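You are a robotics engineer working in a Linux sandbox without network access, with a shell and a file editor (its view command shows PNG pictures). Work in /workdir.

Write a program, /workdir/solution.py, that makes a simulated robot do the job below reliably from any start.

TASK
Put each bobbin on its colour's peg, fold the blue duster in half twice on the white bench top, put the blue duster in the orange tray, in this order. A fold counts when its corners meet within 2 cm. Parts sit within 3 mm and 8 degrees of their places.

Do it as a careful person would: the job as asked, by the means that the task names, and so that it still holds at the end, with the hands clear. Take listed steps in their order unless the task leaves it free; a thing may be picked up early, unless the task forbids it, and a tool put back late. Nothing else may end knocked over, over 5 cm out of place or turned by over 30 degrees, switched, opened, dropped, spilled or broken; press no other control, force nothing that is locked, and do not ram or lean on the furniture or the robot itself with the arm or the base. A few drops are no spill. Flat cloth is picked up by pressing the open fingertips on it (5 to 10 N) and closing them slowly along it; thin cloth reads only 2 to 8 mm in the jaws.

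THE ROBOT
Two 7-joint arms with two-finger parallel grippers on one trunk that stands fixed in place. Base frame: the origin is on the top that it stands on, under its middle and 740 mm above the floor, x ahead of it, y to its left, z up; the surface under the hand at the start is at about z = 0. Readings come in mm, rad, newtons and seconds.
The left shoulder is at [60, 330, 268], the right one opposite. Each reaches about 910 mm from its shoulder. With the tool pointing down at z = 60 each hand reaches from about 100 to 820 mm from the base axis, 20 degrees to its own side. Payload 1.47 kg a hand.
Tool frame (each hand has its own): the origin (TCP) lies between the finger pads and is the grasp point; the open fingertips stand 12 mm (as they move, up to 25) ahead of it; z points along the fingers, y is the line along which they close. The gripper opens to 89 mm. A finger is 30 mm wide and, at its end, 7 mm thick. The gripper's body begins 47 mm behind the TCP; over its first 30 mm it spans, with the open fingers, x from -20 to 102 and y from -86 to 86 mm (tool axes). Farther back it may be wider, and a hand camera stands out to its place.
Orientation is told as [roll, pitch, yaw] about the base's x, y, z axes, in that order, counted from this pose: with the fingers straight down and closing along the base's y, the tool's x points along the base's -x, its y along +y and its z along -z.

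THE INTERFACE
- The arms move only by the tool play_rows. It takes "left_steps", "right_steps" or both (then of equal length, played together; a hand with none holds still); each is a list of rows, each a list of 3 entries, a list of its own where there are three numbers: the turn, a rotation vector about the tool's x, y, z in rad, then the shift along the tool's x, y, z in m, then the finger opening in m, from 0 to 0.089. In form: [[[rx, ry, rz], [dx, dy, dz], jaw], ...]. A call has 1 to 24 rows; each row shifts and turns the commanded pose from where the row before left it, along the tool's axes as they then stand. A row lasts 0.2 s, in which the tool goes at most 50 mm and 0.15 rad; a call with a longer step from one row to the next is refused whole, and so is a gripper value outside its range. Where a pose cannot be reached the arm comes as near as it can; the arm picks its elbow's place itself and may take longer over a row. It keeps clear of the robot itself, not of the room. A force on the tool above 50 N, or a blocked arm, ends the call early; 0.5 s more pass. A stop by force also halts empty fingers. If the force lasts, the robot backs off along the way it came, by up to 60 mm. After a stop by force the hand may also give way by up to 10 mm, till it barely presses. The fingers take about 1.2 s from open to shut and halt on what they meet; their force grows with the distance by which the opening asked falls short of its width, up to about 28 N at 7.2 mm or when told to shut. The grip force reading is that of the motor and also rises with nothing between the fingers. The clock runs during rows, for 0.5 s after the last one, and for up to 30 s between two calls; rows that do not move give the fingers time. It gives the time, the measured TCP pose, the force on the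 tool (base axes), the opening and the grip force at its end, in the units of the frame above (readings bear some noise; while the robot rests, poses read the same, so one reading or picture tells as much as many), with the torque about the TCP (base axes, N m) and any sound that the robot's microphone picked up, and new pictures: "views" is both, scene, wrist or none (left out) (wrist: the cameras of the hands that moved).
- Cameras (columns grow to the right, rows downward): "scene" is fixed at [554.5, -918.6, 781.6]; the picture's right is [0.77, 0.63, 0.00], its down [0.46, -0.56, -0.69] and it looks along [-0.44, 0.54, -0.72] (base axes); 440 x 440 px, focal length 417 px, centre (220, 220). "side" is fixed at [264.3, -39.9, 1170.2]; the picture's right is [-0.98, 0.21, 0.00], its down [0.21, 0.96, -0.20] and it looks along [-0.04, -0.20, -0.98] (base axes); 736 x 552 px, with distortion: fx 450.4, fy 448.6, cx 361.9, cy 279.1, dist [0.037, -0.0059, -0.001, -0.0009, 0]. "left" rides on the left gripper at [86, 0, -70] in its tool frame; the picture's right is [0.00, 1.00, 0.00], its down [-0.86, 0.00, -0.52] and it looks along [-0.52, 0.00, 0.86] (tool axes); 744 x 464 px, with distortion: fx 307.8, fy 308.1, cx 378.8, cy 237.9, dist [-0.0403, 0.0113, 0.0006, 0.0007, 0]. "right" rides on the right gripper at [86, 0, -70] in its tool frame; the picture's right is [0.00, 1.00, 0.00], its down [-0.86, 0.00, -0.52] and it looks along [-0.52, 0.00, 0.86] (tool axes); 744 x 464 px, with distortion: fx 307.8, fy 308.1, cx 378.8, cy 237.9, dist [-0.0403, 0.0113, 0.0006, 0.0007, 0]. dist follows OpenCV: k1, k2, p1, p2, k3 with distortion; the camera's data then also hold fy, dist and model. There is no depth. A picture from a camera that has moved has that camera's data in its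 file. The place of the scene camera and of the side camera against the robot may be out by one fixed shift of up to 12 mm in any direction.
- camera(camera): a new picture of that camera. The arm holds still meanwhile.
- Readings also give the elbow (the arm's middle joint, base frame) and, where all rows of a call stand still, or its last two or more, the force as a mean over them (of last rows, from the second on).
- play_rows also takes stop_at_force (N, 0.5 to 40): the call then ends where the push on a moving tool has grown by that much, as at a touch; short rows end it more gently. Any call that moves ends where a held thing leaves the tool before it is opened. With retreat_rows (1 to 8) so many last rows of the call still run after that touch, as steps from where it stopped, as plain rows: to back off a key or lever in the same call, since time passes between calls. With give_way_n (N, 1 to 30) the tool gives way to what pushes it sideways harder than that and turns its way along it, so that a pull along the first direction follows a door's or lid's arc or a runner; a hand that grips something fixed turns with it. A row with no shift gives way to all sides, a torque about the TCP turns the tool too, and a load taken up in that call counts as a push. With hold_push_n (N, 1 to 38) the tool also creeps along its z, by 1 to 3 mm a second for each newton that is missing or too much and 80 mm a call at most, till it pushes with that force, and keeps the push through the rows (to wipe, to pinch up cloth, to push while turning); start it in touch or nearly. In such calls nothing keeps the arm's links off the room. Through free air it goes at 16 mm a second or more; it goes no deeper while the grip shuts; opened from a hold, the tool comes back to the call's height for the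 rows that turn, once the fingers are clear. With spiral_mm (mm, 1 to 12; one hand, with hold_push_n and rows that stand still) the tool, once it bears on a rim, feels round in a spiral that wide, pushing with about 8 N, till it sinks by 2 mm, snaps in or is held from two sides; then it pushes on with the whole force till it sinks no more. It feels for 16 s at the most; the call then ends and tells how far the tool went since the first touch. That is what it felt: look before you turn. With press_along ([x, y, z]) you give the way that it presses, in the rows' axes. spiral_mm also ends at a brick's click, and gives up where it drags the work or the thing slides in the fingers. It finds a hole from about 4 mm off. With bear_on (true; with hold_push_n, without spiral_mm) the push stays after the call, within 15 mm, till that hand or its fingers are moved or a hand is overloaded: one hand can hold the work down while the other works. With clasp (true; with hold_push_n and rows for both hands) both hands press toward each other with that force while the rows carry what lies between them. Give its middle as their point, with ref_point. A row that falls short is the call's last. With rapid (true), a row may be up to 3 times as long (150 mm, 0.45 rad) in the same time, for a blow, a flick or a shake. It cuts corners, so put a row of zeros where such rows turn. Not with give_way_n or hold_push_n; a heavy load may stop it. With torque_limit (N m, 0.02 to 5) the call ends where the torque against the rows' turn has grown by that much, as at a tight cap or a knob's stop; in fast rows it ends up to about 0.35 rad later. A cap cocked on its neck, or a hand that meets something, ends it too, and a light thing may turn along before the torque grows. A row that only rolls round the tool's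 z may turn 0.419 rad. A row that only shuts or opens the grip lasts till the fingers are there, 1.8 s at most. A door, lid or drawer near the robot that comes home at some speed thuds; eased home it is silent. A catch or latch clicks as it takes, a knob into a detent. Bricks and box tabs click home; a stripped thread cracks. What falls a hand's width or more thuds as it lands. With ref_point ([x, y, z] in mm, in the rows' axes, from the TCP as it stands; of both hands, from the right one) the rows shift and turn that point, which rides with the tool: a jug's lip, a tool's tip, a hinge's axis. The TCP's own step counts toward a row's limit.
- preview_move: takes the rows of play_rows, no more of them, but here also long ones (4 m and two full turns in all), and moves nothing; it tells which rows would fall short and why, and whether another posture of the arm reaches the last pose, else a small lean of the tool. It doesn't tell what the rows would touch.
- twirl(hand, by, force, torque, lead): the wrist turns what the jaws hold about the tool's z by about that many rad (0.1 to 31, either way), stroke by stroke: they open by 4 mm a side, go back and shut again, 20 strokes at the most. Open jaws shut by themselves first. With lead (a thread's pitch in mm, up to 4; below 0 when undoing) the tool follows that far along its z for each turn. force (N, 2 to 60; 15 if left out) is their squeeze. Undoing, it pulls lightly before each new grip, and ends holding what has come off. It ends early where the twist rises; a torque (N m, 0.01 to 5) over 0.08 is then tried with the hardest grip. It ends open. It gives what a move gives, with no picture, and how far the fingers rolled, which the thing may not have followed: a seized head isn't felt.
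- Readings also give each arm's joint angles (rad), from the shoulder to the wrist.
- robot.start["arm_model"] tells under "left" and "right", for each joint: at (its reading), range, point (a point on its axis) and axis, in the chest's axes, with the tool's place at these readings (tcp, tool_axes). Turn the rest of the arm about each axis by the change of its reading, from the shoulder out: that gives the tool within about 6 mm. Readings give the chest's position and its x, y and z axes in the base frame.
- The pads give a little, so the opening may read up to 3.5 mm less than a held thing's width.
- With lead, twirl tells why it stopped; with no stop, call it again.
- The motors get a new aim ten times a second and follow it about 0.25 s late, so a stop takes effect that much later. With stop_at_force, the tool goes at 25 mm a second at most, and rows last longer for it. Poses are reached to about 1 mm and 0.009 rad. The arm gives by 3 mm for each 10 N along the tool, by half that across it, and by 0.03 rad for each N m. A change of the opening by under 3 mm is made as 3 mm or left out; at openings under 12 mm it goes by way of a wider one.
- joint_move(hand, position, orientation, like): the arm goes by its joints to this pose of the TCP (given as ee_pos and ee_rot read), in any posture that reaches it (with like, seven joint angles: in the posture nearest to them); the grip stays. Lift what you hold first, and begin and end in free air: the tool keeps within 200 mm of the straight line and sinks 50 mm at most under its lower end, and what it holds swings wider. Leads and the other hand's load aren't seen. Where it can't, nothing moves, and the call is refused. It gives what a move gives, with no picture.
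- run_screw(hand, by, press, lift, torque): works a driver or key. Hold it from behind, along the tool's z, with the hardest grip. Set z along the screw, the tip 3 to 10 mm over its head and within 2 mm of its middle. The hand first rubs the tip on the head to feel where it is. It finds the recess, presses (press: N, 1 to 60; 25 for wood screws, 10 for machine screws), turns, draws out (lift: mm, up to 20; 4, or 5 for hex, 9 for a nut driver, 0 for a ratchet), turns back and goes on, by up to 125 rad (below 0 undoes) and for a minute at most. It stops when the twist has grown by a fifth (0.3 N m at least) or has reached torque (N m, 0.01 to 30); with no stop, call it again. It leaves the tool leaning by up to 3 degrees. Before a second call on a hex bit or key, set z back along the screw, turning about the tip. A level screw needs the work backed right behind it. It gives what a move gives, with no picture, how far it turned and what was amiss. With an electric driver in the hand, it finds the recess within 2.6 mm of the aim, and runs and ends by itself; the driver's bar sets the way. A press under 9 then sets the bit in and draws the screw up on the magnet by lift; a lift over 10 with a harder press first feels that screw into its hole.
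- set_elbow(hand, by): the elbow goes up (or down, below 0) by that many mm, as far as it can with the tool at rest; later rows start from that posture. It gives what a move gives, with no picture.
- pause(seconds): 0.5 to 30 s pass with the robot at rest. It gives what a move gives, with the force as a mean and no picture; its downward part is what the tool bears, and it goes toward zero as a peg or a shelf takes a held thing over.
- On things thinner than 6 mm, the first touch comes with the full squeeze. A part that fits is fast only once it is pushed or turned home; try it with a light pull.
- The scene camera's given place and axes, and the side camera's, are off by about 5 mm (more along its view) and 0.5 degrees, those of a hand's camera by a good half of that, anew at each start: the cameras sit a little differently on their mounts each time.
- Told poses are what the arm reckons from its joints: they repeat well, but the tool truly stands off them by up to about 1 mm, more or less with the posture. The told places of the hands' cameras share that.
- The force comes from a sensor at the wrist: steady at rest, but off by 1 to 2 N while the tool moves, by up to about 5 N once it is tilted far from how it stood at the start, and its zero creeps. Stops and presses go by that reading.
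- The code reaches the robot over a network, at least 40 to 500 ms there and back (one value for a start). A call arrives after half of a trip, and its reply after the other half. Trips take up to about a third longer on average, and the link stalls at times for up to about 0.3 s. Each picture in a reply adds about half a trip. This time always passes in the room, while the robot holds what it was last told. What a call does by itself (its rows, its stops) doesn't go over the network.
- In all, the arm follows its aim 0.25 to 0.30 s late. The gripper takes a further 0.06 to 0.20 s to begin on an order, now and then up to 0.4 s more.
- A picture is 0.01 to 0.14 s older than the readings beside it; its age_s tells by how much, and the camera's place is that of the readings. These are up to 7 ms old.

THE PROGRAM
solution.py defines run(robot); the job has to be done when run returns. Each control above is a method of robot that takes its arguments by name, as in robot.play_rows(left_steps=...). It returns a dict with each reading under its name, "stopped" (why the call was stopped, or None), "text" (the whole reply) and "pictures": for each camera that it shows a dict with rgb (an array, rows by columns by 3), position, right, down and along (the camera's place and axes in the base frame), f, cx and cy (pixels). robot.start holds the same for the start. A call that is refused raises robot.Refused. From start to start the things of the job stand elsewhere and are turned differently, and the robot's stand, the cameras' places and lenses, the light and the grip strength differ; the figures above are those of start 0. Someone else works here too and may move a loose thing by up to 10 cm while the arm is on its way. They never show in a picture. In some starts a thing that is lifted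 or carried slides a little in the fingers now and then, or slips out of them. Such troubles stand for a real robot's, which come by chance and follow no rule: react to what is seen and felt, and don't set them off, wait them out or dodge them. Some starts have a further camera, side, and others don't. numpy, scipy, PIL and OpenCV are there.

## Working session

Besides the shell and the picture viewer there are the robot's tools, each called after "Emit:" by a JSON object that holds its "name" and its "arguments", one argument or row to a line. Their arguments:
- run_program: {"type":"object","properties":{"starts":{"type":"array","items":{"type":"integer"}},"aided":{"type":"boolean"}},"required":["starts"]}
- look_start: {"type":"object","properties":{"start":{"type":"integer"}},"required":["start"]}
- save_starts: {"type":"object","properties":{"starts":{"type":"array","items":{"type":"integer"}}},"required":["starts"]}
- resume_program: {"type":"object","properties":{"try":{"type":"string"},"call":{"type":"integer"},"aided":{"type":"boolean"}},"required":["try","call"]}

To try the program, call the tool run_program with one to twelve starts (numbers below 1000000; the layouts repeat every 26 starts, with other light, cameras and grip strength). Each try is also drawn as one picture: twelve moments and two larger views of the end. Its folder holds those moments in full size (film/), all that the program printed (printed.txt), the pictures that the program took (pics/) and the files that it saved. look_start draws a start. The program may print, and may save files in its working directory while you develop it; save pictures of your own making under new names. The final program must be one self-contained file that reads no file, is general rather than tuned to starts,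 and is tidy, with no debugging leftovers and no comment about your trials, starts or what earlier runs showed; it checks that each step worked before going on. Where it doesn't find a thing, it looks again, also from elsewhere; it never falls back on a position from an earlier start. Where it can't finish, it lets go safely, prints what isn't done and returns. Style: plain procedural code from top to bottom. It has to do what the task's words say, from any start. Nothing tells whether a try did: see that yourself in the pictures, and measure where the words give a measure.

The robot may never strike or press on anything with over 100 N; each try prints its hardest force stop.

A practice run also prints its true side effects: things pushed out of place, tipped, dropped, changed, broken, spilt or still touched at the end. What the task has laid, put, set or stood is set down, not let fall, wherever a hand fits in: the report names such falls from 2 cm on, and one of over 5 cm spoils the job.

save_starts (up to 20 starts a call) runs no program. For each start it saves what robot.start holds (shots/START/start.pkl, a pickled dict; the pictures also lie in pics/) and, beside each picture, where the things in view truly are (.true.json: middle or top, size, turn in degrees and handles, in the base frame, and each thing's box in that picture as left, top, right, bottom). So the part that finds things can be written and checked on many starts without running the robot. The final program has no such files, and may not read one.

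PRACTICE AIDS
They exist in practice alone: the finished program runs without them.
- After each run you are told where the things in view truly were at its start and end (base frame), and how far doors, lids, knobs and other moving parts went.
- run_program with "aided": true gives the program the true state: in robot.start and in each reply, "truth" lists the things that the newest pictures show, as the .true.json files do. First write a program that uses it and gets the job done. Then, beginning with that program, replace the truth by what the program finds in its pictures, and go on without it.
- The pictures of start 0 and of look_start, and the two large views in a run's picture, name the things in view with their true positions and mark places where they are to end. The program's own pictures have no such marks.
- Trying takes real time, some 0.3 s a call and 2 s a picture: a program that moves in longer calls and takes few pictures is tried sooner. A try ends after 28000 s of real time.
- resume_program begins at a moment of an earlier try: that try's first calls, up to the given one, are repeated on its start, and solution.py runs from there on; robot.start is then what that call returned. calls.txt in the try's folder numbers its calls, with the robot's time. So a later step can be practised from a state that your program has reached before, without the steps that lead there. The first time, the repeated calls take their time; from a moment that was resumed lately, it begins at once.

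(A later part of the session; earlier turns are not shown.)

```bash
cd /workdir && ls && wc -l src/*.py dev/*.py && cat src/00_head.py src/10_arm.py
```

```text
build.py
dev
mont.py
ov.py
overview.txt
pics
runs
shots
sl.py
solution.py
src
start0
v
   81 src/00_head.py
  228 src/10_arm.py
  305 src/20_see.py
  375 src/30_bobbins.py
   26 src/40_cloth_see.py
   19 src/90_main.py
   52 dev/bob_aided.py
   17 dev/e1.py
   17 dev/e2.py
   16 dev/e3.py
   16 dev/e4.py
   96 dev/e5.py
   12 dev/kin0.py
   72 dev/lib0.py
   26 dev/off.py
   43 dev/prelude.py
   19 dev/t1.py
   16 dev/t2.py
   19 dev/t3.py
   22 dev/t4.py
   15 dev/t5.py
    8 dev/t6.py
   24 dev/vis0.py
 1524 total
"""Bobbins onto their pegs, then the duster is spread, folded twice and laid in the tray.

Lengths are in mm and angles in degrees, in the base frame, unless a name says otherwise.
"""
import itertools

import cv2
import numpy as np
from scipy import ndimage
from scipy.optimize import least_squares, linear_sum_assignment
from scipy.spatial.transform import Rotation

HANDS = ("left", "right")
DOWN = np.diag([-1.0, 1.0, -1.0])
UP = np.array([0.0, 0.0, 1.0])
OPEN = 89.0

COLOURS = ("red", "yellow", "green", "blue", "white", "black")
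HUES = {"red": (0, 17), "copper": (-37, 14), "yellow": (-80, 17), "green": (-141, 22), "blue": (122, 24)}
BOBBIN_RADIUS, BOBBIN_HEIGHT, BORE_RADIUS, WINDING_RADIUS = 20.5, 46.0, 5.0, 18.0
PLATE_TOP, PEG_TOP, DISC_RADIUS = 10.0, 48.0, 28.0
PEG_GRID = np.array([(u, v) for v in (-34.0, 34.0) for u in (-68.0, 0.0, 68.0)])
PLATE_HALF = np.array([104.0, 70.0])
GRIP_HEIGHT, HOVER = 43.0, 118.0
BENCH_DEPTH = 680.0
MAP_CORNER, MAP_CELL = np.array([-250.0, -950.0]), 5.0
TRAY_HALF, TRAY_FLOOR, TRAY_RIM = 136.0, 4.0, 28.0

now = {}


class GiveUp(Exception):
    """A step cannot be finished."""


# ---------------------------------------------------------------- geometry

def vec(*values):
    return np.array(values, float)


def at(xy, z):
    return vec(xy[0], xy[1], z)


def norm(v):
    return float(np.linalg.norm(v))


def unit(v):
    return v / max(norm(v), 1e-9)


def heading(v):
    return float(np.degrees(np.arctan2(v[1], v[0])))


def toward(angle):
    return vec(np.cos(np.radians(angle)), np.sin(np.radians(angle)))


def across(v):
    return vec(-v[1], v[0])


def wrap(angle):
    return (angle + 180.0) % 360.0 - 180.0


def plane_turn(angle):
    return np.array([toward(angle), toward(angle + 90.0)]).T


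def pointing(yaw, pitch=0.0, roll=0.0):
    """Tool axes; with a positive pitch the fingers lean toward the camera's side and lift it."""
    return Rotation.from_euler("xyz", [roll, pitch, yaw], degrees=True).as_matrix() @ DOWN


def turn_between(a, b):
    return Rotation.from_matrix(a.T @ b).as_rotvec()


# ---------------------------------------------------------------- arm model

def spin(axis, angle):
    k = np.array([[0, -axis[2], axis[1]], [axis[2], 0, -axis[0]], [-axis[1], axis[0], 0]])
    return np.eye(3) + np.sin(angle) * k + (1 - np.cos(angle)) * (k @ k)


def read_arm_model(start):
    for hand in HANDS:
        told = start["arm_model"][hand]
        axes = np.array(told["axis"], float)
        now[hand + " arm"] = {
            "at": np.array(told["at"]), "range": np.array(told["range"]), "point": np.array(told["point"]),
            "axis": axes / np.linalg.norm(axes, axis=1, keepdims=True), "tcp": np.array(told["tcp"]),
            "tool": np.array(told["tool_axes"]).T, "chest": np.array(start["chest position"], float)}


def foot(hand):
    """Where the arm stands on the bench."""
    return now[hand + " arm"]["point"][0][:2]


def forward(hand, joints):
    """Tool place, tool axes, and each joint's point and axis."""
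    arm = now[hand + " arm"]
    turn, shift, points, axes = np.eye(3), arm["chest"], [], []
    for axis, point, change in zip(arm["axis"], arm["point"], joints - arm["at"]):
        points.append(turn @ point + shift)
        axes.append(turn @ axis)
        step = spin(axis, change)
        shift = shift + turn @ (point - step @ point)
        turn = turn @ step
    return turn @ arm["tcp"] + shift, turn @ arm["tool"], np.array(points), np.array(axes)


def inverse(hand, place, axes, seed, free=(0, 1, 3, 4, 5, 6)):
    """Joint angles for a pose, moving only the free joints from the seed; None if out of reach."""
    joints, free = np.array(seed, float), list(free)
    limits = now[hand + " arm"]["range"]
    for _ in range(25):
        tcp, tool, points, joint_axes = forward(hand, joints)
        sine = np.cross(tool.T, axes.T).sum(axis=0) / 2
        twist = sine if np.trace(tool.T @ axes) > 2 else tool @ turn_between(tool, axes)
        error = np.concatenate([(place - tcp) / 300, twist])
        if norm(error) < 1e-3:
            joints = (joints + np.pi) % (2 * np.pi) - np.pi
            inside = np.all(joints > limits[:, 0] + 0.02) and np.all(joints < limits[:, 1] - 0.02)
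            return joints if inside else None
        jacobian = np.vstack([np.cross(joint_axes, tcp - points).T / 300, joint_axes.T])[:, free]
        step = jacobian.T @ np.linalg.solve(jacobian @ jacobian.T + 1e-3 * np.eye(6), error)
        joints[free] += step * min(1.0, 0.5 / np.abs(step).max())
    return None


HAND_BALLS = np.array([(0, 0, -115, 45), (0, 35, -70, 32), (0, -35, -70, 32), (86, 0, -82, 27), (50, 0, -115, 22),
                       (0, 42, -35, 20), (0, -42, -35, 20), (0, 22, 5, 17), (0, -22, 5, 17)], float)


def arm_balls(hand, joints):
    """Balls (x, y, z, radius) round the arm; the last ones, from the wrist on, make up the hand."""
    tcp, tool, points, axes = forward(hand, joints)
    shoulder, upper, elbow, wrist, flange = points[[0, 2, 3, 4, 6]]
    links = [((shoulder + upper) / 2, 65), (upper, 58), (elbow + 55 * axes[3], 65), (elbow - 55 * axes[3], 65),
             (0.7 * elbow + 0.3 * wrist, 62), (0.35 * elbow + 0.65 * wrist, 62),
             (wrist, 62), (flange - 90 * tool[:, 2], 50), (flange - 20 * tool[:, 2], 46)]
    links = np.array([(*centre, radius) for centre, radius in links])
    return np.vstack([links, np.column_stack([HAND_BALLS[:, :3] @ tool.T + tcp, HAND_BALLS[:, 3]])])


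TRUNK_BALLS = np.array([(0, 0, 30, 52), (35, 0, 105, 36), (-20, 0, 105, 36), (-75, 0, 115, 38), (-140, 0, 960, 110)]
                       + [(-(z - 100) / 6, 0, z, 22) for z in range(130, 900, 30)], float)


def gap_between(a, b):
    return float((np.linalg.norm(a[:, None, :3] - b[None, :, :3], axis=2) - a[:, None, 3] - b[None, :, 3]).min())


def clearance(hand, joints, other=None):
    """Least distance from the arm to the wall, the trunk, its own column and the other arm."""
    balls = arm_balls(hand, joints)
    column = np.array([(*foot(hand), z, 50) for z in (20, 60, 100, 140, 180)] + [(*foot(hand), 260, 46)])
    gaps = [(balls[:, 0] - balls[:, 3]).min() - (now["front"] - BENCH_DEPTH) - 5,
            gap_between(balls, TRUNK_BALLS), gap_between(balls[6:], column), (balls[:12, 2] - balls[:12, 3]).min()]
    if other is not None:
        gaps.append(gap_between(balls, other))
    return min(gaps)


def other_hand(hand):
    return HANDS[hand == "left"]


def other_balls(hand):
    return arm_balls(other_hand(hand), joints_of(other_hand(hand)))


def posture(hand, place, axes, other=None, margin=8.0, swivels=(0.0, 0.45, -0.45, 0.9, -0.9)):
    """A clear elbow-up posture for a pose, or None."""
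    sense = now[hand + " arm"]["axis"][0][2]
    azimuth = heading((place - 200 * axes[:, 2])[:2] - foot(hand))
    for swivel in swivels:
        seed = vec(sense * np.radians(azimuth) - swivel, -0.2, swivel, 2.2, 0.0, 1.1, 0.0)
        seed[6] = np.radians(wrap(sense * (azimuth + 180 - heading(-across(axes[:2, 1])))))
        joints = inverse(hand, place, axes, seed)
        if joints is not None and clearance(hand, joints, other) > margin:
            return joints
    return None


# ---------------------------------------------------------------- moving

def place_of(hand):
    return np.array(now["reading"][hand + "_ee_pos"], float)


def axes_of(hand):
    return Rotation.from_euler("xyz", now["reading"][hand + "_ee_rot"]).as_matrix() @ DOWN


def joints_of(hand):
    return np.array(now["reading"][hand + "_joint angles"], float)


def gap_of(hand):
    return now["reading"][hand + "_finger_gap"]


def rows_along(hand, way, counts):
    """Rows through the way's (place, axes, opening) marks; None keeps a value."""
    place, axes, jaw, rows = place_of(hand), axes_of(hand), now[hand + " jaw"], []
    for (next_place, next_axes, next_jaw), count in zip(way, counts):
        shift = np.zeros(3) if next_place is None else (next_place - place) / count
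        turn = np.zeros(3) if next_axes is None else turn_between(axes, next_axes) / count
        for opening in np.linspace(jaw, jaw if next_jaw is None else next_jaw, count + 1)[1:]:
            rows.append([turn.tolist(), (axes.T @ shift / 1000).tolist(), float(opening) / 1000])
            place, axes, jaw = place + shift, axes @ Rotation.from_rotvec(turn).as_matrix(), opening
    return rows


def row_counts(ways, step, least):
    counts = np.full(len(next(iter(ways.values()))), least)
    for hand, way in ways.items():
        place, axes = place_of(hand), axes_of(hand)
        for i, (next_place, next_axes, _) in enumerate(way):
            next_place, next_axes = place if next_place is None else next_place, axes if next_axes is None else next_axes
            counts[i] = np.ceil(max(counts[i], norm(next_place - place) / step, norm(turn_between(axes, next_axes)) / 0.14))
            place, axes = next_place, next_axes
    return counts


def move(ways, step=45.0, least=1, **options):
    """Plays the hands' ways together. Returns why it was stopped, or None."""
    counts = row_counts(ways, step, least)
    rows = {hand: rows_along(hand, way, counts) for hand, way in ways.items()}
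    for first in range(0, counts.sum(), 24):
        steps = {hand + "_steps": rows[hand][first:first + 24] for hand in rows}
        now["reading"] = now["robot"].play_rows(**steps, **options)
        for hand in rows:
            now[hand + " jaw"] = steps[hand + "_steps"][-1][2] * 1000
        if now["reading"]["stopped"]:
            break
    return now["reading"]["stopped"]


def go(hand, place=None, axes=None, jaw=None, **options):
    return move({hand: [(place, axes, jaw)]}, **options)


def reachable(hand, way):
    """Asks the robot whether the way can be played from where the hand is."""
    rows = rows_along(hand, way, [max(1, 20 // len(way))] * len(way))
    return "short" not in now["robot"].preview_move(**{hand + "_steps": rows})["text"]


def sweep_is_clear(hand, first, last, lowest):
    other = other_balls(hand)
    least = min(5.0, clearance(hand, first, other) - 2)
    for joints in np.linspace(first, last, int(np.abs(last - first).max() / 0.12) + 3)[1:-1]:
        if clearance(hand, joints, other) < least or forward(hand, joints)[0][2] < lowest:
            return False
    return True


def travel(hand, place, axes, goal=None, lowest=None):
    """Takes the hand through free air to a pose, by its joints. Returns whether it got there."""
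    other = other_balls(hand)
    goal = posture(hand, place, axes, other) if goal is None else goal
    if goal is None:
        return False
    first = joints_of(hand)
    lowest = min(place[2], place_of(hand)[2]) - 8 if lowest is None else lowest
    ends = []
    for joints in (first, goal):
        tcp, tool = forward(hand, joints)[:2]
        radial = tcp[:2] - foot(hand)
        detours = [at(foot(hand) + unit(radial) * reach, max(tcp[2], lowest) + lift) + vec(ahead, 0, 0)
                   for reach, lift, ahead in ((norm(radial), 70, 0), (360, 90, 0), (norm(radial), 70, 130), (330, 200, 100))]
        ends.append([q for q in (posture(hand, p, tool, other) for p in detours) if q is not None])
    routes = [[]] + [[q] for q in ends[0] + ends[1]] + [list(pair) for pair in itertools.product(*ends)]
    for route in routes:
        stations = [first] + route + [goal]
        if all(sweep_is_clear(hand, a, b, lowest) for a, b in zip(stations, stations[1:])):
            if all(sweep(hand, a, b) for a, b in zip(stations, stations[1:])):
                return go(hand, place, axes) is None if norm(place_of(hand) - place) > 4 else True
            if norm(joints_of(hand) - first) > 0.05:
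                return False
    return False


def sweep(hand, first, last):
    """Turns the joints evenly from one posture to another; rows take over where that is refused."""
    span = np.abs(last - first)[:6].max()
    tcp, tool = forward(hand, last)[:2]
    if span < 1.1:
        try:
            now["reading"] = now["robot"].joint_move(
                hand=hand, position=tcp.tolist(), like=last.tolist(),
                orientation=Rotation.from_matrix(tool @ DOWN).as_euler("xyz").tolist())
            trace("?sweep", now["reading"]["stopped"], tcp, np.round(joints_of(hand), 2).tolist())
            return not now["reading"]["stopped"]
        except now["robot"].Refused:
            trace("refused", hand, tcp, np.round(last, 2).tolist(), span)
            if span < 0.3:
                way = [(*forward(hand, joints)[:2], None) for joints in np.linspace(first, last, 4)[1:]]
                return reachable(hand, way) and not move({hand: way})
    middle = (first + last) / 2
    return sweep(hand, first, middle) and sweep(hand, middle, last)
```

```bash
cd /workdir && cat src/20_see.py
```

```text
# ---------------------------------------------------------------- pictures

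def corrected(picture, correction):
    """The picture with its camera shifted and turned, in the camera's own axes."""
    frame = np.array([picture["right"], picture["down"], picture["along"]], float).T
    return {"rgb": picture["rgb"], "told": picture, "place": np.array(picture["position"], float) + frame @ correction[:3],
            "frame": frame @ Rotation.from_rotvec(correction[3:], degrees=True).as_matrix(),
            "matrix": np.array([[picture["f"], 0, picture["cx"]], [0, picture.get("fy", picture["f"]), picture["cy"]], [0, 0, 1.0]]),
            "dist": np.array(picture.get("dist", [0.0] * 5), float)}


def look(hand):
    view = corrected(now["robot"].camera(camera=hand)["pictures"][hand], now[hand + " camera"])
    view["free"] = free_of_fingers(view, hand)
    return view


def free_of_fingers(view, hand):
    """Mask of the part of a hand camera's picture that its own fingers do not hide."""
    mask = np.full(view["rgb"].shape[:2], 255, np.uint8)
    half = gap_of(hand) / 2
    for side in (-1, 1):
        for outline in (((half - 3, 28), (half + 12, 28), (half + 19, 5), (half + 22, -22), (half - 3, -22)),
                        ((half + 19, -8), (half + 62, -40), (half + 62, -50), (half - 3, -50), (half - 3, -20))):
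            corners = np.array([(x, side * y, z) for x in (-18, 18) for y, z in outline])
            pixels = np.column_stack(project(view, corners @ axes_of(hand).T + place_of(hand)))
            cv2.fillConvexPoly(mask, cv2.convexHull(pixels[pixels[:, 0] > -9000].astype(np.int32)), 0)
    mask[-22:] = 0
    return mask


def project(view, points):
    local = (np.asarray(points, float) - view["place"]) @ view["frame"]
    depth = np.maximum(local[..., 2], 1e-3)
    x, y = local[..., 0] / depth, local[..., 1] / depth
    square = np.minimum(x * x + y * y, 9.0)
    k1, k2, p1, p2, k3 = view["dist"]
    radial = 1 + square * (k1 + square * (k2 + square * k3))
    u = view["matrix"][0, 0] * (x * radial + 2 * p1 * x * y + p2 * (square + 2 * x * x)) + view["matrix"][0, 2]
    v = view["matrix"][1, 1] * (y * radial + p1 * (square + 2 * y * y) + 2 * p2 * x * y) + view["matrix"][1, 2]
    return np.where(square < 9, u, -9999.0), np.where(square < 9, v, -9999.0)


def rays(view, pixels):
    flat = cv2.undistortPoints(np.asarray(pixels, float).reshape(-1, 1, 2), view["matrix"], view["dist"]).reshape(-1, 2)
    return np.column_stack([flat, np.ones(len(flat))]) @ view["frame"].T


def on_level(view, pixels, z):
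    """Where the pixels' rays meet the level z."""
    lines = rays(view, pixels)
    return (view["place"] + lines * ((z - view["place"][2]) / lines[:, 2:]))[:, :2]


def sample(view, xy, z, image=None):
    """Colours at a two-dimensional array of points at heights z, and which of them are in sight."""
    u, v = (c.astype(np.float32) for c in project(view, np.dstack([xy, np.broadcast_to(z, xy.shape[:2])])))
    colours = cv2.remap(np.ascontiguousarray(view["rgb"] if image is None else image), u, v, cv2.INTER_LINEAR)
    return colours.astype(np.float32), cv2.remap(view["free"], u, v, cv2.INTER_LINEAR) == 255


def grid(low, high, cell):
    return np.dstack(np.meshgrid(np.arange(low[0], high[0], cell), np.arange(low[1], high[1], cell), indexing="ij"))


def bench_white(view):
    """The colour that the bench has in this picture."""
    if "white" not in view:
        colours, seen = sample(view, grid((-150, -900), (now["front"] - 20, 700), 12.0), 0)
        colours = colours[seen & (colours.min(axis=2) > 0.75 * colours.max(axis=2)) & (colours.max(axis=2) > 70)]
        view["white"] = np.median(colours, axis=0) if len(colours) > 20 else vec(150, 150, 150)
    return view["white"]


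def balanced(view, colours):
    """Colours against the bench's, which becomes (1, 1, 1)."""
    return colours / bench_white(view).astype(np.float32)


def colour_fit(shades, colour):
    """How well balanced shades fit a named colour, from 0 to 1."""
    red, green, blue = np.moveaxis(np.log(np.maximum(shades, 0.02)), -1, 0)
    hue, strength = np.degrees(np.arctan2(blue - green, red - green)), np.hypot(blue - green, red - green)
    light = (red + green + blue) / 3
    if colour == "white":
        return np.exp(-0.5 * (strength / 0.12) ** 4) * np.clip((light + 0.25) / 0.2, 0, 1)
    if colour == "black":
        return np.exp(-0.5 * (strength / 0.22) ** 4) * np.clip((-0.45 - light) / 0.25, 0, 1)
    middle, spread = HUES[colour]
    return np.exp(-0.5 * (wrap(hue - middle) / spread) ** 4) * np.clip((strength - 0.2) / 0.2, 0, 1)


def is_bare(shades):
    return (shades.min(axis=-1) > 0.55) & (shades.min(axis=-1) > 0.8 * shades.max(axis=-1))


def ring_mean(image, inner, outer, cell):
    reach = int(outer / cell) + 1
    distance = cell * np.hypot(*np.mgrid[-reach:reach + 1, -reach:reach + 1])
    kernel = ((distance >= inner) & (distance <= outer)).astype(np.float32)
    return cv2.filter2D(image.astype(np.float32), -1, kernel / kernel.sum(), borderType=cv2.BORDER_CONSTANT)


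def rim_points(view, centre, radius, z, reach, spokes=48):
    """Points of sharpest change of colour near a circle, with the strength of that change."""
    step = reach / 12
    radii = radius + step * np.arange(-16, 17)
    spokes = np.array([toward(a) for a in np.arange(spokes) * 360.0 / spokes])
    colours, seen = sample(view, centre + spokes[:, None] * radii[None, :, None], z)
    change = np.linalg.norm(ndimage.gaussian_filter1d(balanced(view, colours), 1.5, axis=1, order=1), axis=2)
    rows, best = np.arange(len(spokes)), change[:, 4:-4].argmax(axis=1) + 4
    before, peak, after = change[rows, best - 1], change[rows, best], change[rows, best + 1]
    offset = np.clip(0.5 * (after - before) / np.maximum(2 * peak - before - after, 1e-6), -0.5, 0.5)
    good = seen.all(axis=1) & (peak >= before) & (peak >= after) & (peak * 12 > 0.06)
    return (centre + spokes * (radii[best] + step * offset)[:, None])[good]


def fit_circle(view, centre, radius, z, reaches):
    """Centre of a circle of known size near a guess, and the share of its rim that was found."""
    share = 0.0
    for reach in reaches:
        points = rim_points(view, centre, radius, z, reach)
        if len(points) < 10:
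            return centre, 0.0
        fit = least_squares(lambda c: np.linalg.norm(points - c, axis=1) - radius, centre, loss="cauchy", f_scale=reach / 5)
        centre, share = fit.x, np.sum(np.abs(fit.fun) < 1.3) / 48
    return centre, share


# ---------------------------------------------------------------- bobbins and holder in pictures

def see_bobbin(view, colour, low, high, top=BOBBIN_HEIGHT, cell=1.5):
    """The middle of the best upright bobbin of a colour within a box, and its score; None if there is none."""
    xy = grid(np.asarray(low) - 25, np.asarray(high) + 25, cell)
    colours, seen = sample(view, xy, top)
    shades = balanced(view, cv2.GaussianBlur(colours, (0, 0), 1.0 / cell))
    light = np.log(shades.mean(axis=2) + 0.03)
    flange = ring_mean(light, 8, 16, cell)
    evenness = np.sqrt(np.maximum(ring_mean(light * light, 8, 16, cell) - flange ** 2, 0))
    bore = flange - ring_mean(light, 0, 3.2, cell)
    score = ring_mean(colour_fit(shades, colour) * seen, 7, 17, cell) ** 2 * np.clip(bore - 1.5 * evenness, 0, 0.5)
    for hand in HANDS:
        score[np.linalg.norm(xy - foot(hand), axis=2) < 80] = 0
    for _ in range(3):
        best = np.unravel_index(score.argmax(), score.shape)
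        if score[best] < 0.04:
            break
        centre, bore_share = fit_circle(view, xy[best], BORE_RADIUS, top, (3.0, 2.0))
        centre, share = fit_circle(view, centre, BOBBIN_RADIUS, top, (2.5, 1.5))
        if share + bore_share > 1.0 and share > 0.3 and norm(centre - xy[best]) < 4:
            return centre, float(score[best]) * (share + bore_share)
        score[np.linalg.norm(xy - xy[best], axis=2) < 15] = 0
    return None


def lying_scores(view, colour, poses, level):
    """How well a bobbin on its side fits the picture at each of the poses (x, y, turn of its axis)."""
    middle = np.column_stack([poses[:, :2], np.full(len(poses), level + BOBBIN_RADIUS)])
    axis = np.column_stack([toward(poses[:, 2]).T, np.zeros(len(poses))])
    side = np.cross(axis, view["place"] - middle)
    side /= np.linalg.norm(side, axis=1, keepdims=True)
    facing = np.cross(side, axis)

    def share(name, lengths, radius, angles):
        points = np.stack([middle + s * axis + radius * (toward(a)[0] * facing + toward(a)[1] * side)
                           for s in lengths for a in angles], axis=1)
        colours, seen = sample(view, points[..., :2], points[..., 2])
        return (colour_fit(balanced(view, colours), name) * seen).mean(axis=1)

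    flanges = [share(colour, [s], BOBBIN_RADIUS, (-60, -30, 0, 30, 60)) for s in (-21.5, 21.5)]
    winding = share("copper", (-17, -9, 0, 9, 17), WINDING_RADIUS, (-55, -25, 0, 25, 55))
    beyond = share("copper", (-12, 0, 12), WINDING_RADIUS + 2, (-90, 90)) + share("copper", (-22, 22), BOBBIN_RADIUS, (-40, 0, 40))
    return winding * (1 - beyond / 2) * np.sqrt(flanges[0] * flanges[1])


def see_lying_bobbin(view, colour, low, high, standing):
    """Pose (x, y, turn of its axis) of a bobbin on its side within a box; None if there is none."""
    xy = grid(np.asarray(low) - 15, np.asarray(high) + 15, 3.0)
    colours, seen = sample(view, xy, 25.0)
    copper = colour_fit(balanced(view, colours), "copper") * seen
    blobs = ring_mean(copper, 0, 14, 3.0) - ring_mean(copper, 32, 40, 3.0)
    for spot, radius in standing:
        blobs[np.linalg.norm(xy - spot, axis=2) < radius + 6] = 0
    best = (0.4, None)
    for _ in range(10):
        peak = np.unravel_index(blobs.argmax(), blobs.shape)
        if blobs[peak] < 0.3:
            break
        blobs[np.linalg.norm(xy - xy[peak], axis=2) < 25] = 0
        pose = vec(*xy[peak], 0)
        for steps in ((3, 3, 18), (1, 1, 3)):
            poses = pose + steps * np.array(list(itertools.product(range(-5, 6), repeat=3)))
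            scores = lying_scores(view, colour, poses, level_at(pose[:2]))
            pose = poses[scores.argmax()]
        if scores.max() > best[0]:
            best = (scores.max(), poses[scores > 0.92 * scores.max()].mean(axis=0))
    return best[1]


def peg_places(pose):
    return pose[:2] + PEG_GRID @ plane_turn(pose[2]).T


def search_holder(view, low, high, colours=None, seated=(), cell=3.0):
    """Rough pose (x, y, turn) of the holder within a box, its pegs' colours and a score up to 1."""
    xy = grid(np.asarray(low) - 110, np.asarray(high) + 110, cell)
    discs = {}
    for colour in COLOURS:
        level, radius = (PLATE_TOP + BOBBIN_HEIGHT, BOBBIN_RADIUS) if colour in seated else (PLATE_TOP, DISC_RADIUS)
        shades, seen = sample(view, xy, level)
        fit = colour_fit(balanced(view, shades), colour) * seen
        discs[colour] = np.maximum(ring_mean(fit, 0, radius - 2, cell) - 0.8 * ring_mean(fit, radius + 2, radius + 10, cell), 0)
    any_disc = np.max(list(discs.values()), axis=0)
    maps = [any_disc] * 6 if colours is None else [discs[colour] for colour in colours]
    edge, best = int(80 / cell), (-1.0, None, None)
    rows, columns = np.array(any_disc.shape) - edge
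    for turn in np.arange(0.0, 180.0 if colours is None else 360.0, 3.0):
        offsets = np.rint(peg_places(vec(0, 0, turn)) / cell).astype(int)
        total = sum(m[edge + i:rows + i, edge + j:columns + j] for m, (i, j) in zip(maps, offsets))
        if total.max() > best[0]:
            index = np.array(np.unravel_index(total.argmax(), total.shape)) + edge
            best = (float(total.max()), vec(*xy[tuple(index)], turn), index + offsets)
    table = np.array([[discs[colour][tuple(cell_index)] for colour in COLOURS] for cell_index in best[2]])
    if colours is None:
        colours = [COLOURS[k] for k in linear_sum_assignment(-table)[1]]
    return best[1], colours, float(np.mean([table[i, COLOURS.index(colour)] for i, colour in enumerate(colours)]))


def disc_rims(view, pose, reach):
    rims = [rim_points(view, peg, DISC_RADIUS, PLATE_TOP, reach, 60) for peg in peg_places(pose)]
    return np.vstack(rims), np.repeat(np.arange(6), [len(rim) for rim in rims])


def fit_holder(view, pose, reaches=(5.0, 3.0, 1.5)):
    """The holder's pose from the rims of its colour discs, and how many rim points agree with it."""
    count = 0
    for reach in reaches:
        points, owners = disc_rims(view, pose, reach)
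        if len(points) < 20:
            return pose, 0
        fit = least_squares(lambda p: np.linalg.norm(points - peg_places(p)[owners], axis=1) - DISC_RADIUS,
                            pose, loss="cauchy", f_scale=reach / 5)
        pose, count = fit.x, int(np.sum(np.abs(fit.fun) < 0.7))
    return pose, count


def calibrate(views, poses):
    """The hand camera's seat on its mount, and the holder's pose, from views of it from several sides."""
    guess = np.concatenate([np.zeros(6), np.median(poses, axis=0)])
    for reach in (4.0, 2.5, 1.5):
        seen = []
        for view, pose in zip(views, poses):
            points, owners = disc_rims(view, pose, reach)
            near = np.abs(np.linalg.norm(points - peg_places(pose)[owners], axis=1) - DISC_RADIUS) < reach / 2
            pixels = np.column_stack(project(view, np.column_stack([points, np.full(len(points), PLATE_TOP)])))
            seen.append((view["told"], pixels[near], owners[near]))

        def misfit(values):
            parts = [values[:3] / 2.5, values[3:6] / 0.25]
            for told, pixels, owners in seen:
                points = on_level(corrected(told, values[:6]), pixels, PLATE_TOP)
                parts.append((np.linalg.norm(points - peg_places(values[6:])[owners], axis=1) - DISC_RADIUS) / reach)
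            return np.concatenate(parts)

        guess = least_squares(misfit, guess).x
        views = [{**view, **corrected(view["told"], guess[:6])} for view in views]
        poses = [fit_holder(view, guess[6:])[0] for view in views]
    return guess[:6], guess[6:], float(np.abs(np.array(poses) - guess[6:]).max())


def on_holder(xy, margin=0.0):
    return np.all(np.abs((xy - now["holder"][:2]) @ plane_turn(now["holder"][2])) < PLATE_HALF + margin, axis=-1)


def level_at(xy):
    return PLATE_TOP if on_holder(xy) else 0.0


def bench_edge(view, axis, sign, low, high):
    """Where the bench ends along x (axis 0) or y (axis 1) within a box, and how much of that edge is seen."""
    xy = grid(low, high, 3.0)
    colours, seen = sample(view, xy, 0)
    shades, seen, xy = (np.moveaxis(a, axis, 0)[::sign] for a in (balanced(view, colours), seen, xy))
    white = seen & is_bare(shades)
    change = np.abs(shades[3:-3] - shades[4:-2]).max(axis=2) * (white[:-6] & seen[6:])
    best = ndimage.gaussian_filter1d(change.sum(axis=1), 1.0).argmax()
    return float(xy[best + 3, 0, axis] + sign * 1.5), 3.0 * np.sum(change[max(best - 1, 0):best + 2].sum(axis=0) > 0.15)


def map_room(views):
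    """Notes for each place on the bench how far it is from the nearest thing or edge."""
    xy = grid(MAP_CORNER, (now["front"] + 20, -MAP_CORNER[1]), MAP_CELL)
    bare = np.zeros(xy.shape[:2], bool)
    for view in views:
        colours, seen = sample(view, xy, 0)
        bare |= seen & is_bare(balanced(view, colours))
    bare &= (xy[..., 0] > now["front"] - BENCH_DEPTH + 20) & (xy[..., 0] < now["front"] - 10)
    for centre in (foot("left"), foot("right"), vec(0, 0)):
        bare &= np.linalg.norm(xy - centre, axis=2) > 65
    now["room"] = ndimage.distance_transform_edt(bare) * MAP_CELL


def room_at(xy):
    return ndimage.map_coordinates(now["room"], np.reshape((xy - MAP_CORNER) / MAP_CELL, (-1, 2)).T, order=1).reshape(np.shape(xy)[:-1])
```

```bash
cd /workdir && cat src/30_bobbins.py
```

```text
# ---------------------------------------------------------------- looking about

def side_of(hand):
    return 1 if hand == "left" else -1


def rise(hand, height):
    if place_of(hand)[2] < height - 5:
        go(hand, at(place_of(hand), height))


def park(hand):
    """Takes an empty hand out of the way, high over its own side of the bench."""
    rise(hand, 110)
    for azimuth, height in ((20, 400), (45, 400), (0, 450)):
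        azimuth *= side_of(hand)
        if travel(hand, at(foot(hand) + 340 * toward(azimuth), height), pointing(azimuth + 180)):
            return


def lookouts(hand):
    """Views of the bench from high up, from one place after another."""
    rise(hand, 110)
    for azimuth, reach, height, pitch in ((20, 380, 380, 12), (75, 380, 380, 12), (-35, 380, 380, 12),
                                          (-65, 380, 330, 0), (0, 300, 280, -5), (50, 450, 280, 5), (100, 300, 300, 0)):
        azimuth *= side_of(hand)
        if travel(hand, at(foot(hand) + reach * toward(azimuth), height), pointing(azimuth + 180, pitch)):
            yield look(hand)


def look_at(hand, xy, distance, turn=0.0, aside=0.0):
    """A view of a place on the bench, with the camera turned from its outer side by about that much; or None."""
    for lean, twist in itertools.product((0.0, 15.0, 30.0), (1.0, 0.6)):
        yaw = heading(xy - foot(hand)) + 180 + turn * twist
        axes = pointing(yaw, 22 - lean)
        sight = unit(axes @ vec(-0.39, 0, 0.92))
        place = at(xy + aside * across(toward(yaw)), 0) - distance * sight - axes @ vec(86, 0, -70)
        place[2] = max(place[2], HOVER)
        if travel(hand, place, axes):
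            return look(hand)
    return None


def survey():
    """Finds the bench's front edge and the holder, and picks the hand for the bobbins."""
    for hand in HANDS:
        park(hand)
    for hand in HANDS[::-1]:
        views = []
        for view in lookouts(hand):
            views.append(view)
            front, length = max((bench_edge(v, 0, 1, (300, -900), (750, 900)) for v in views), key=lambda e: e[1])
            view["holder"] = search_holder(view, foot(hand) - (200, 520), foot(hand) + (420, 520), cell=4.0)
            pose, colours, score = max((v["holder"] for v in views), key=lambda h: h[2])
            trace("survey", hand, front, length, view["holder"])
            if len(views) >= 3 and length > 250 and score > 0.5:
                now.update({"front": front, "holder": pose, "colours": colours, "survey": views})
                return min(HANDS, key=lambda h: norm(foot(h) - pose[:2]))
        park(hand)
    raise GiveUp("the bobbin holder is not in sight")


def track_holder(view):
    """Brings the holder's pose up to date from a view; tells whether it was seen."""
    pose, count = fit_holder(view, now["holder"], (3.0, 1.5))
    if count < 110:
        rough, _, score = search_holder(view, now["holder"][:2] - 130, now["holder"][:2] + 130, now["colours"], now["seated"])
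        other, other_count = fit_holder(view, rough)
        if score > 0.3 and other_count > count + 10:
            pose, count = other, other_count
    trace("holder", pose, count)
    if count >= 60:
        now["holder"] = vec(*pose[:2], now["holder"][2] + wrap(pose[2] - now["holder"][2]))
    return count >= 60


def find_holder(hand):
    views = (look_at(hand, now["holder"][:2], distance) for distance in (280, 380))
    if not any(view and track_holder(view) for view in itertools.chain(views, lookouts(hand))):
        raise GiveUp("the bobbin holder is lost from sight")


def calibrate_on_holder(hand):
    """Measures how the hand's camera sits on its mount."""
    for _ in range(3):
        views, poses = [], []
        for distance, turn, aside in ((260, -85, 40), (200, 0, 0), (260, 85, 40)):
            view = look_at(hand, now["holder"][:2], distance, turn, aside)
            if view and track_holder(view):
                views.append(view)
                poses.append(now["holder"])
        if len(views) > 1 and np.ptp(poses, axis=0).max() < 16:
            correction, pose, spread = calibrate(views, poses)
            trace("calibration", correction, pose, spread)
            if spread < 1.2:
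                now[hand + " camera"], now["holder"] = correction, pose
                return
        find_holder(hand)


# ---------------------------------------------------------------- bobbins

def peg_of(colour):
    return peg_places(now["holder"])[now["colours"].index(colour)]


def loose_bobbin(view, colour, low, high):
    """The foot (x, y, z) of an upright bobbin on the bench or the holder's plate, with its score; or None."""
    found = []
    for level in (0.0, PLATE_TOP):
        seen = see_bobbin(view, colour, low, high, level + BOBBIN_HEIGHT)
        if seen and level_at(seen[0]) == level and seen[1] > (0.38 if on_holder(seen[0], 25) else 0.1):
            found.append((at(seen[0], level), seen[1]))
    return max(found, key=lambda f: f[1], default=None)


def bobbin_anywhere(views, colour):
    found = (loose_bobbin(view, colour, (-200, -900), (now["front"], 900)) for view in views)
    return max((f for f in found if f), key=lambda f: f[1], default=(None,))[0]


def obstacles_for(colour):
    loose = [(spot[:2], BOBBIN_RADIUS) for c, spot in now["spots"].items() if c != colour and spot is not None]
    return loose + [(peg_of(c), BOBBIN_RADIUS if c in now["seated"] else BORE_RADIUS) for c in COLOURS]


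def finger_room(xy, axes, obstacles):
    """Room beside the open fingers, and under the camera if that hangs low, at a grip on a bobbin."""
    parts = [xy + side * 38 * axes[:2, 1] for side in (-1, 1)]
    if (axes @ vec(102, 0, -47))[2] < 12:
        parts.append(xy + (axes @ vec(95, 0, -55))[:2])
    return min([norm(part - spot) - radius for part in parts for spot, radius in obstacles] + [32.0])


def hover_posture(hand, place, axes):
    """A posture at hover height from which the hand can sink to a pose; or None."""
    other = other_balls(hand)
    for swivel in (0.0, 0.45, -0.45, 0.9, -0.9):
        low = posture(hand, place, axes, other, swivels=(swivel,))
        high = None if low is None else inverse(hand, at(place, HOVER), axes, low)
        if high is not None and clearance(hand, high, other) > 8:
            return high
    return None


def approaches(hand, spot, pitch, obstacles=()):
    """Tool poses and hover postures for taking or setting an upright bobbin, the best first."""
    outward = heading(spot[:2] - foot(hand)) + 180
    merits = {turn: finger_room(spot[:2], pointing(outward + turn, pitch), obstacles) for turn in range(-150, 151, 15)}
    for turn in sorted(merits, key=lambda t: 0.06 * abs(t) - merits[t]):
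        place, axes = spot + GRIP_HEIGHT * UP, pointing(outward + turn, pitch)
        joints = hover_posture(hand, place, axes) if merits[turn] > 12 else None
        if joints is not None:
            yield place, axes, joints


def hover_over(hand, choices):
    """Goes over the first of the poses to which the hand can then sink."""
    for place, axes, joints in itertools.islice(choices, 4):
        if travel(hand, at(place, HOVER), axes, joints, HOVER - 10) and reachable(hand, [(place, axes, None)]):
            return True
        if now["reading"]["stopped"] and gap_of(hand) < 30:
            break
    return False


def holds_bobbin(hand):
    return 33 < gap_of(hand) < 44 and now[hand + " jaw"] == 0


def grip_and_lift(hand, place, axes):
    """Sinks round a bobbin, grips it and comes up again. Tells whether it is held."""
    if not go(hand, place, axes, 60.0, stop_at_force=10):
        go(hand, jaw=0.0)
        if not holds_bobbin(hand):
            go(hand, jaw=60.0)
    go(hand, at(place, HOVER), axes)
    trace("lifted", gap_of(hand))
    return holds_bobbin(hand)


def take_bobbin(hand, colour):
    """From the hover, looks at an upright bobbin twice on the way down and takes it. Tells whether it is held."""
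    axes = axes_of(hand)
    for tolerance in (14.0, 4.0):
        spot = now["spots"][colour]
        seen = loose_bobbin(look(hand), colour, spot[:2] - 15, spot[:2] + 15)
        trace("take", colour, spot, seen)
        if seen is None or norm(seen[0] - spot) > tolerance:
            rise(hand, HOVER + 60)
            seen = loose_bobbin(look(hand), colour, spot[:2] - 150, spot[:2] + 150)
            now["spots"][colour] = seen and seen[0]
            return False
        now["spots"][colour] = seen[0]
        if tolerance > 5:
            go(hand, seen[0] + (BOBBIN_HEIGHT + 34) * UP, axes, 60.0)
    return grip_and_lift(hand, now["spots"][colour] + GRIP_HEIGHT * UP, axes)


def release_bobbin(hand, opening=53.0):
    go(hand, jaw=opening)
    rise(hand, HOVER)


def seat_bobbin(hand, colour, pitch):
    """Carries the held bobbin to its peg and lowers it to the plate. Tells whether it got down."""
    for _ in range(4):
        if not holds_bobbin(hand) or not hover_over(hand, approaches(hand, at(peg_of(colour), PLATE_TOP), pitch)):
            return False
        planned, axes = peg_of(colour), axes_of(hand)
        if not track_holder(look(hand)):
            find_holder(hand)
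        elif norm(peg_of(colour) - planned) < 12 and holds_bobbin(hand):
            aimed = peg_of(colour)
            go(hand, at(aimed, PEG_TOP + GRIP_HEIGHT + 13), axes)
            if track_holder(look(hand)) and norm(peg_of(colour) - aimed) < 3 and holds_bobbin(hand):
                seat = at(peg_of(colour), PLATE_TOP + GRIP_HEIGHT)
                truth_log("over peg", colour)
                move({hand: [(seat + (PEG_TOP - PLATE_TOP + 9) * UP, axes, None), (seat - 2 * UP, axes, None)]},
                     step=5.0, stop_at_force=8)
                trace("lowered", place_of(hand) - seat, now["reading"][hand + "_contact_force"])
                if place_of(hand)[2] > seat[2] + 15 and holds_bobbin(hand):
                    go(hand, least=3, hold_push_n=8, spiral_mm=5, press_along=(axes.T @ -UP).tolist())
                    trace("spiral", place_of(hand) - seat)
                if place_of(hand)[2] < seat[2] + 15 and holds_bobbin(hand):
                    return True
            rise(hand, HOVER)
    return False


def free_spots(hand, colour):
    """Bare places within easy reach of a hand, the roomiest first."""
    xy = grid((100, -800), (now["front"], 800), 25.0).reshape(-1, 2)
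    room = np.min([room_at(xy)] + [np.linalg.norm(xy - spot, axis=1) - radius for spot, radius in obstacles_for(colour)], axis=0)
    merit = np.minimum(room, 110) - 0.15 * np.abs(np.linalg.norm(xy - foot(hand), axis=1) - 330)
    return [xy[i] for i in np.argsort(-merit)[:150] if room[i] > 45 and not on_holder(xy[i], 40)]


def set_down(hand, colour, choices):
    """Stands the held bobbin on the bench, by the first of the poses that can be reached."""
    if holds_bobbin(hand) and hover_over(hand, choices) and holds_bobbin(hand):
        go(hand, at(place_of(hand), GRIP_HEIGHT + 18))
        go(hand, at(place_of(hand), 22), step=4.0, stop_at_force=4)
        now["spots"][colour] = at(place_of(hand), 0)
        release_bobbin(hand, 70.0)
    elif holds_bobbin(hand):
        raise GiveUp(f"there is no place to set the {colour} bobbin down")
    else:
        go(hand, jaw=60.0)
        now["spots"][colour] = None


def helping_hands(hand):
    """The hand and then the other one, with the idle one out of the way."""
    yield hand
    park(hand)
    yield other_hand(hand)


def shift_bobbin(hand, colour):
    """Moves an awkwardly placed bobbin, with either hand, to where the given hand reaches it easily."""
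    for helper in helping_hands(hand):
        for pitch in (0, -10, 15, -22, 30):
            if hover_over(helper, approaches(helper, now["spots"][colour], pitch, obstacles_for(colour))):
                if take_bobbin(helper, colour):
                    set_down(helper, colour, (choice for xy in free_spots(hand, colour)[::3]
                                              for choice in approaches(helper, at(xy, 0), pitch, obstacles_for(colour))))
                if helper != hand:
                    park(helper)
                return


def upright_poses(helper, hand, colour, pitch):
    """Poses with room for a hand that leans far over while it stands a bobbin up."""
    obstacles = obstacles_for(colour)
    for xy in free_spots(hand, colour)[::2]:
        for turn in (0, -30, 30, -60, 60, -90, 90):
            axes = pointing(heading(xy - foot(helper)) + 180 + turn, pitch)
            behind = [xy - distance * unit(axes[:2, 2]) for distance in (55, 100, 150)]
            if all(norm(p - spot) > radius + 88 for p in behind for spot, radius in obstacles) and room_at(behind[0]) > 60:
                joints = hover_posture(helper, at(xy, 26), axes)
                if joints is not None:
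                    yield at(xy, 26), axes, joints
                    break


def stand_up(hand, colour, pose):
    """Takes a bobbin that lies on its side by its winding, tips it upright and sets it down."""
    obstacles = obstacles_for(colour)
    for helper in helping_hands(hand):
        for pitch, flip in itertools.product((-8, 5, -16), (0, 180)):
            place, axes = at(pose, level_at(pose[:2]) + 31), pointing(pose[2] + flip, pitch)
            joints = hover_posture(helper, place, axes) if finger_room(pose[:2], axes, obstacles) > 9 else None
            if joints is None or not hover_over(helper, iter([(place, axes, joints)])):
                continue
            go(helper, jaw=60.0)
            seen = see_lying_bobbin(look(helper), colour, pose[:2] - 20, pose[:2] + 20, obstacles)
            trace("stand up", colour, pose, seen)
            if seen is not None and abs(wrap(2 * (seen[2] - pose[2]))) < 60:
                axes = pointing(pose[2] + flip + wrap(2 * (seen[2] - pose[2])) / 2, pitch)
                place = at(seen, place[2]) - 10 * axes[:, 2] * (1, 1, 0)
                go(helper, at(place, 75), axes)
                if grip_and_lift(helper, place, axes):
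                    set_down(helper, colour, upright_poses(helper, hand, colour, min(pitch + 72, 66)))
            if helper != hand:
                park(helper)
            return


def search_bobbin(hand, colour):
    """Looks all over the bench for a bobbin, and sets it upright if it lies on its side."""
    go(hand, jaw=OPEN)
    for view in lookouts(hand):
        now["spots"][colour] = bobbin_anywhere([view], colour)
        if now["spots"][colour] is not None:
            return
        pose = see_lying_bobbin(view, colour, (-200, -900), (now["front"], 900), obstacles_for(colour))
        if pose is not None:
            stand_up(hand, colour, pose)
            return


def is_seated(view, colour):
    top = PLATE_TOP + BOBBIN_HEIGHT
    seen = see_bobbin(view, colour, peg_of(colour) - 10, peg_of(colour) + 10, top)
    trace("seated", colour, seen, peg_of(colour))
    return seen is not None and norm(seen[0] - peg_of(colour)) < 5


def put_bobbin(hand, colour):
    """One attempt at getting a bobbin onto its peg, or into a better place for that."""
    spot, obstacles = now["spots"][colour], obstacles_for(colour)
    if spot is None or (spot[2] > 0 and norm(spot[:2] - peg_of(colour)) < 10):
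        view = look_at(hand, peg_of(colour), 220) if spot is not None else None
        if view and track_holder(view) and is_seated(view, colour):
            now["seated"].append(colour)
        else:
            search_bobbin(hand, colour)
        return
    pitches = sorted((0, -8, -15, -22, -26, 15), key=lambda p: now["failed"].count((colour, p)))
    pitches = (p for p in pitches if any(approaches(hand, at(peg_of(colour), PLATE_TOP), p)))
    pitch = next((p for p in pitches if any(approaches(hand, spot, p, obstacles))), None)
    trace("bobbin", colour, spot, "pitch", pitch)
    if pitch is None or now["failed"].count((colour, pitch)) > 1:
        shift_bobbin(hand, colour)
        now["failed"] = [entry for entry in now["failed"] if entry[0] != colour]
    elif not hover_over(hand, approaches(hand, spot, pitch, obstacles)):
        now["failed"].append((colour, pitch))
    elif take_bobbin(hand, colour):
        spot = now["spots"][colour]
        if seat_bobbin(hand, colour, pitch):
            release_bobbin(hand)
            now["spots"][colour] = at(peg_of(colour), PLATE_TOP)
            if is_seated(look(hand), colour):
                now["seated"].append(colour)
        else:
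            now["failed"] += [(colour, pitch)] * holds_bobbin(hand)
            set_down(hand, colour, approaches(hand, spot, pitch, obstacles))


def put_bobbins(hand):
    calibrate_on_holder(hand)
    views = [{**view, **corrected(view["told"], now[hand + " camera"])} for view in now.pop("survey")]
    map_room(views)
    now["spots"] = {colour: bobbin_anywhere(views, colour) for colour in COLOURS}
    trace("spots", now["spots"])
    for colour in sorted(COLOURS, key=lambda c: norm(peg_of(c) - foot(hand))) * 3:
        for _ in range(5):
            if colour not in now["seated"]:
                put_bobbin(hand, colour)
    missing = [colour for colour in COLOURS if colour not in now["seated"]]
    if missing:
        raise GiveUp("these bobbins are not on their pegs: " + ", ".join(missing))
```

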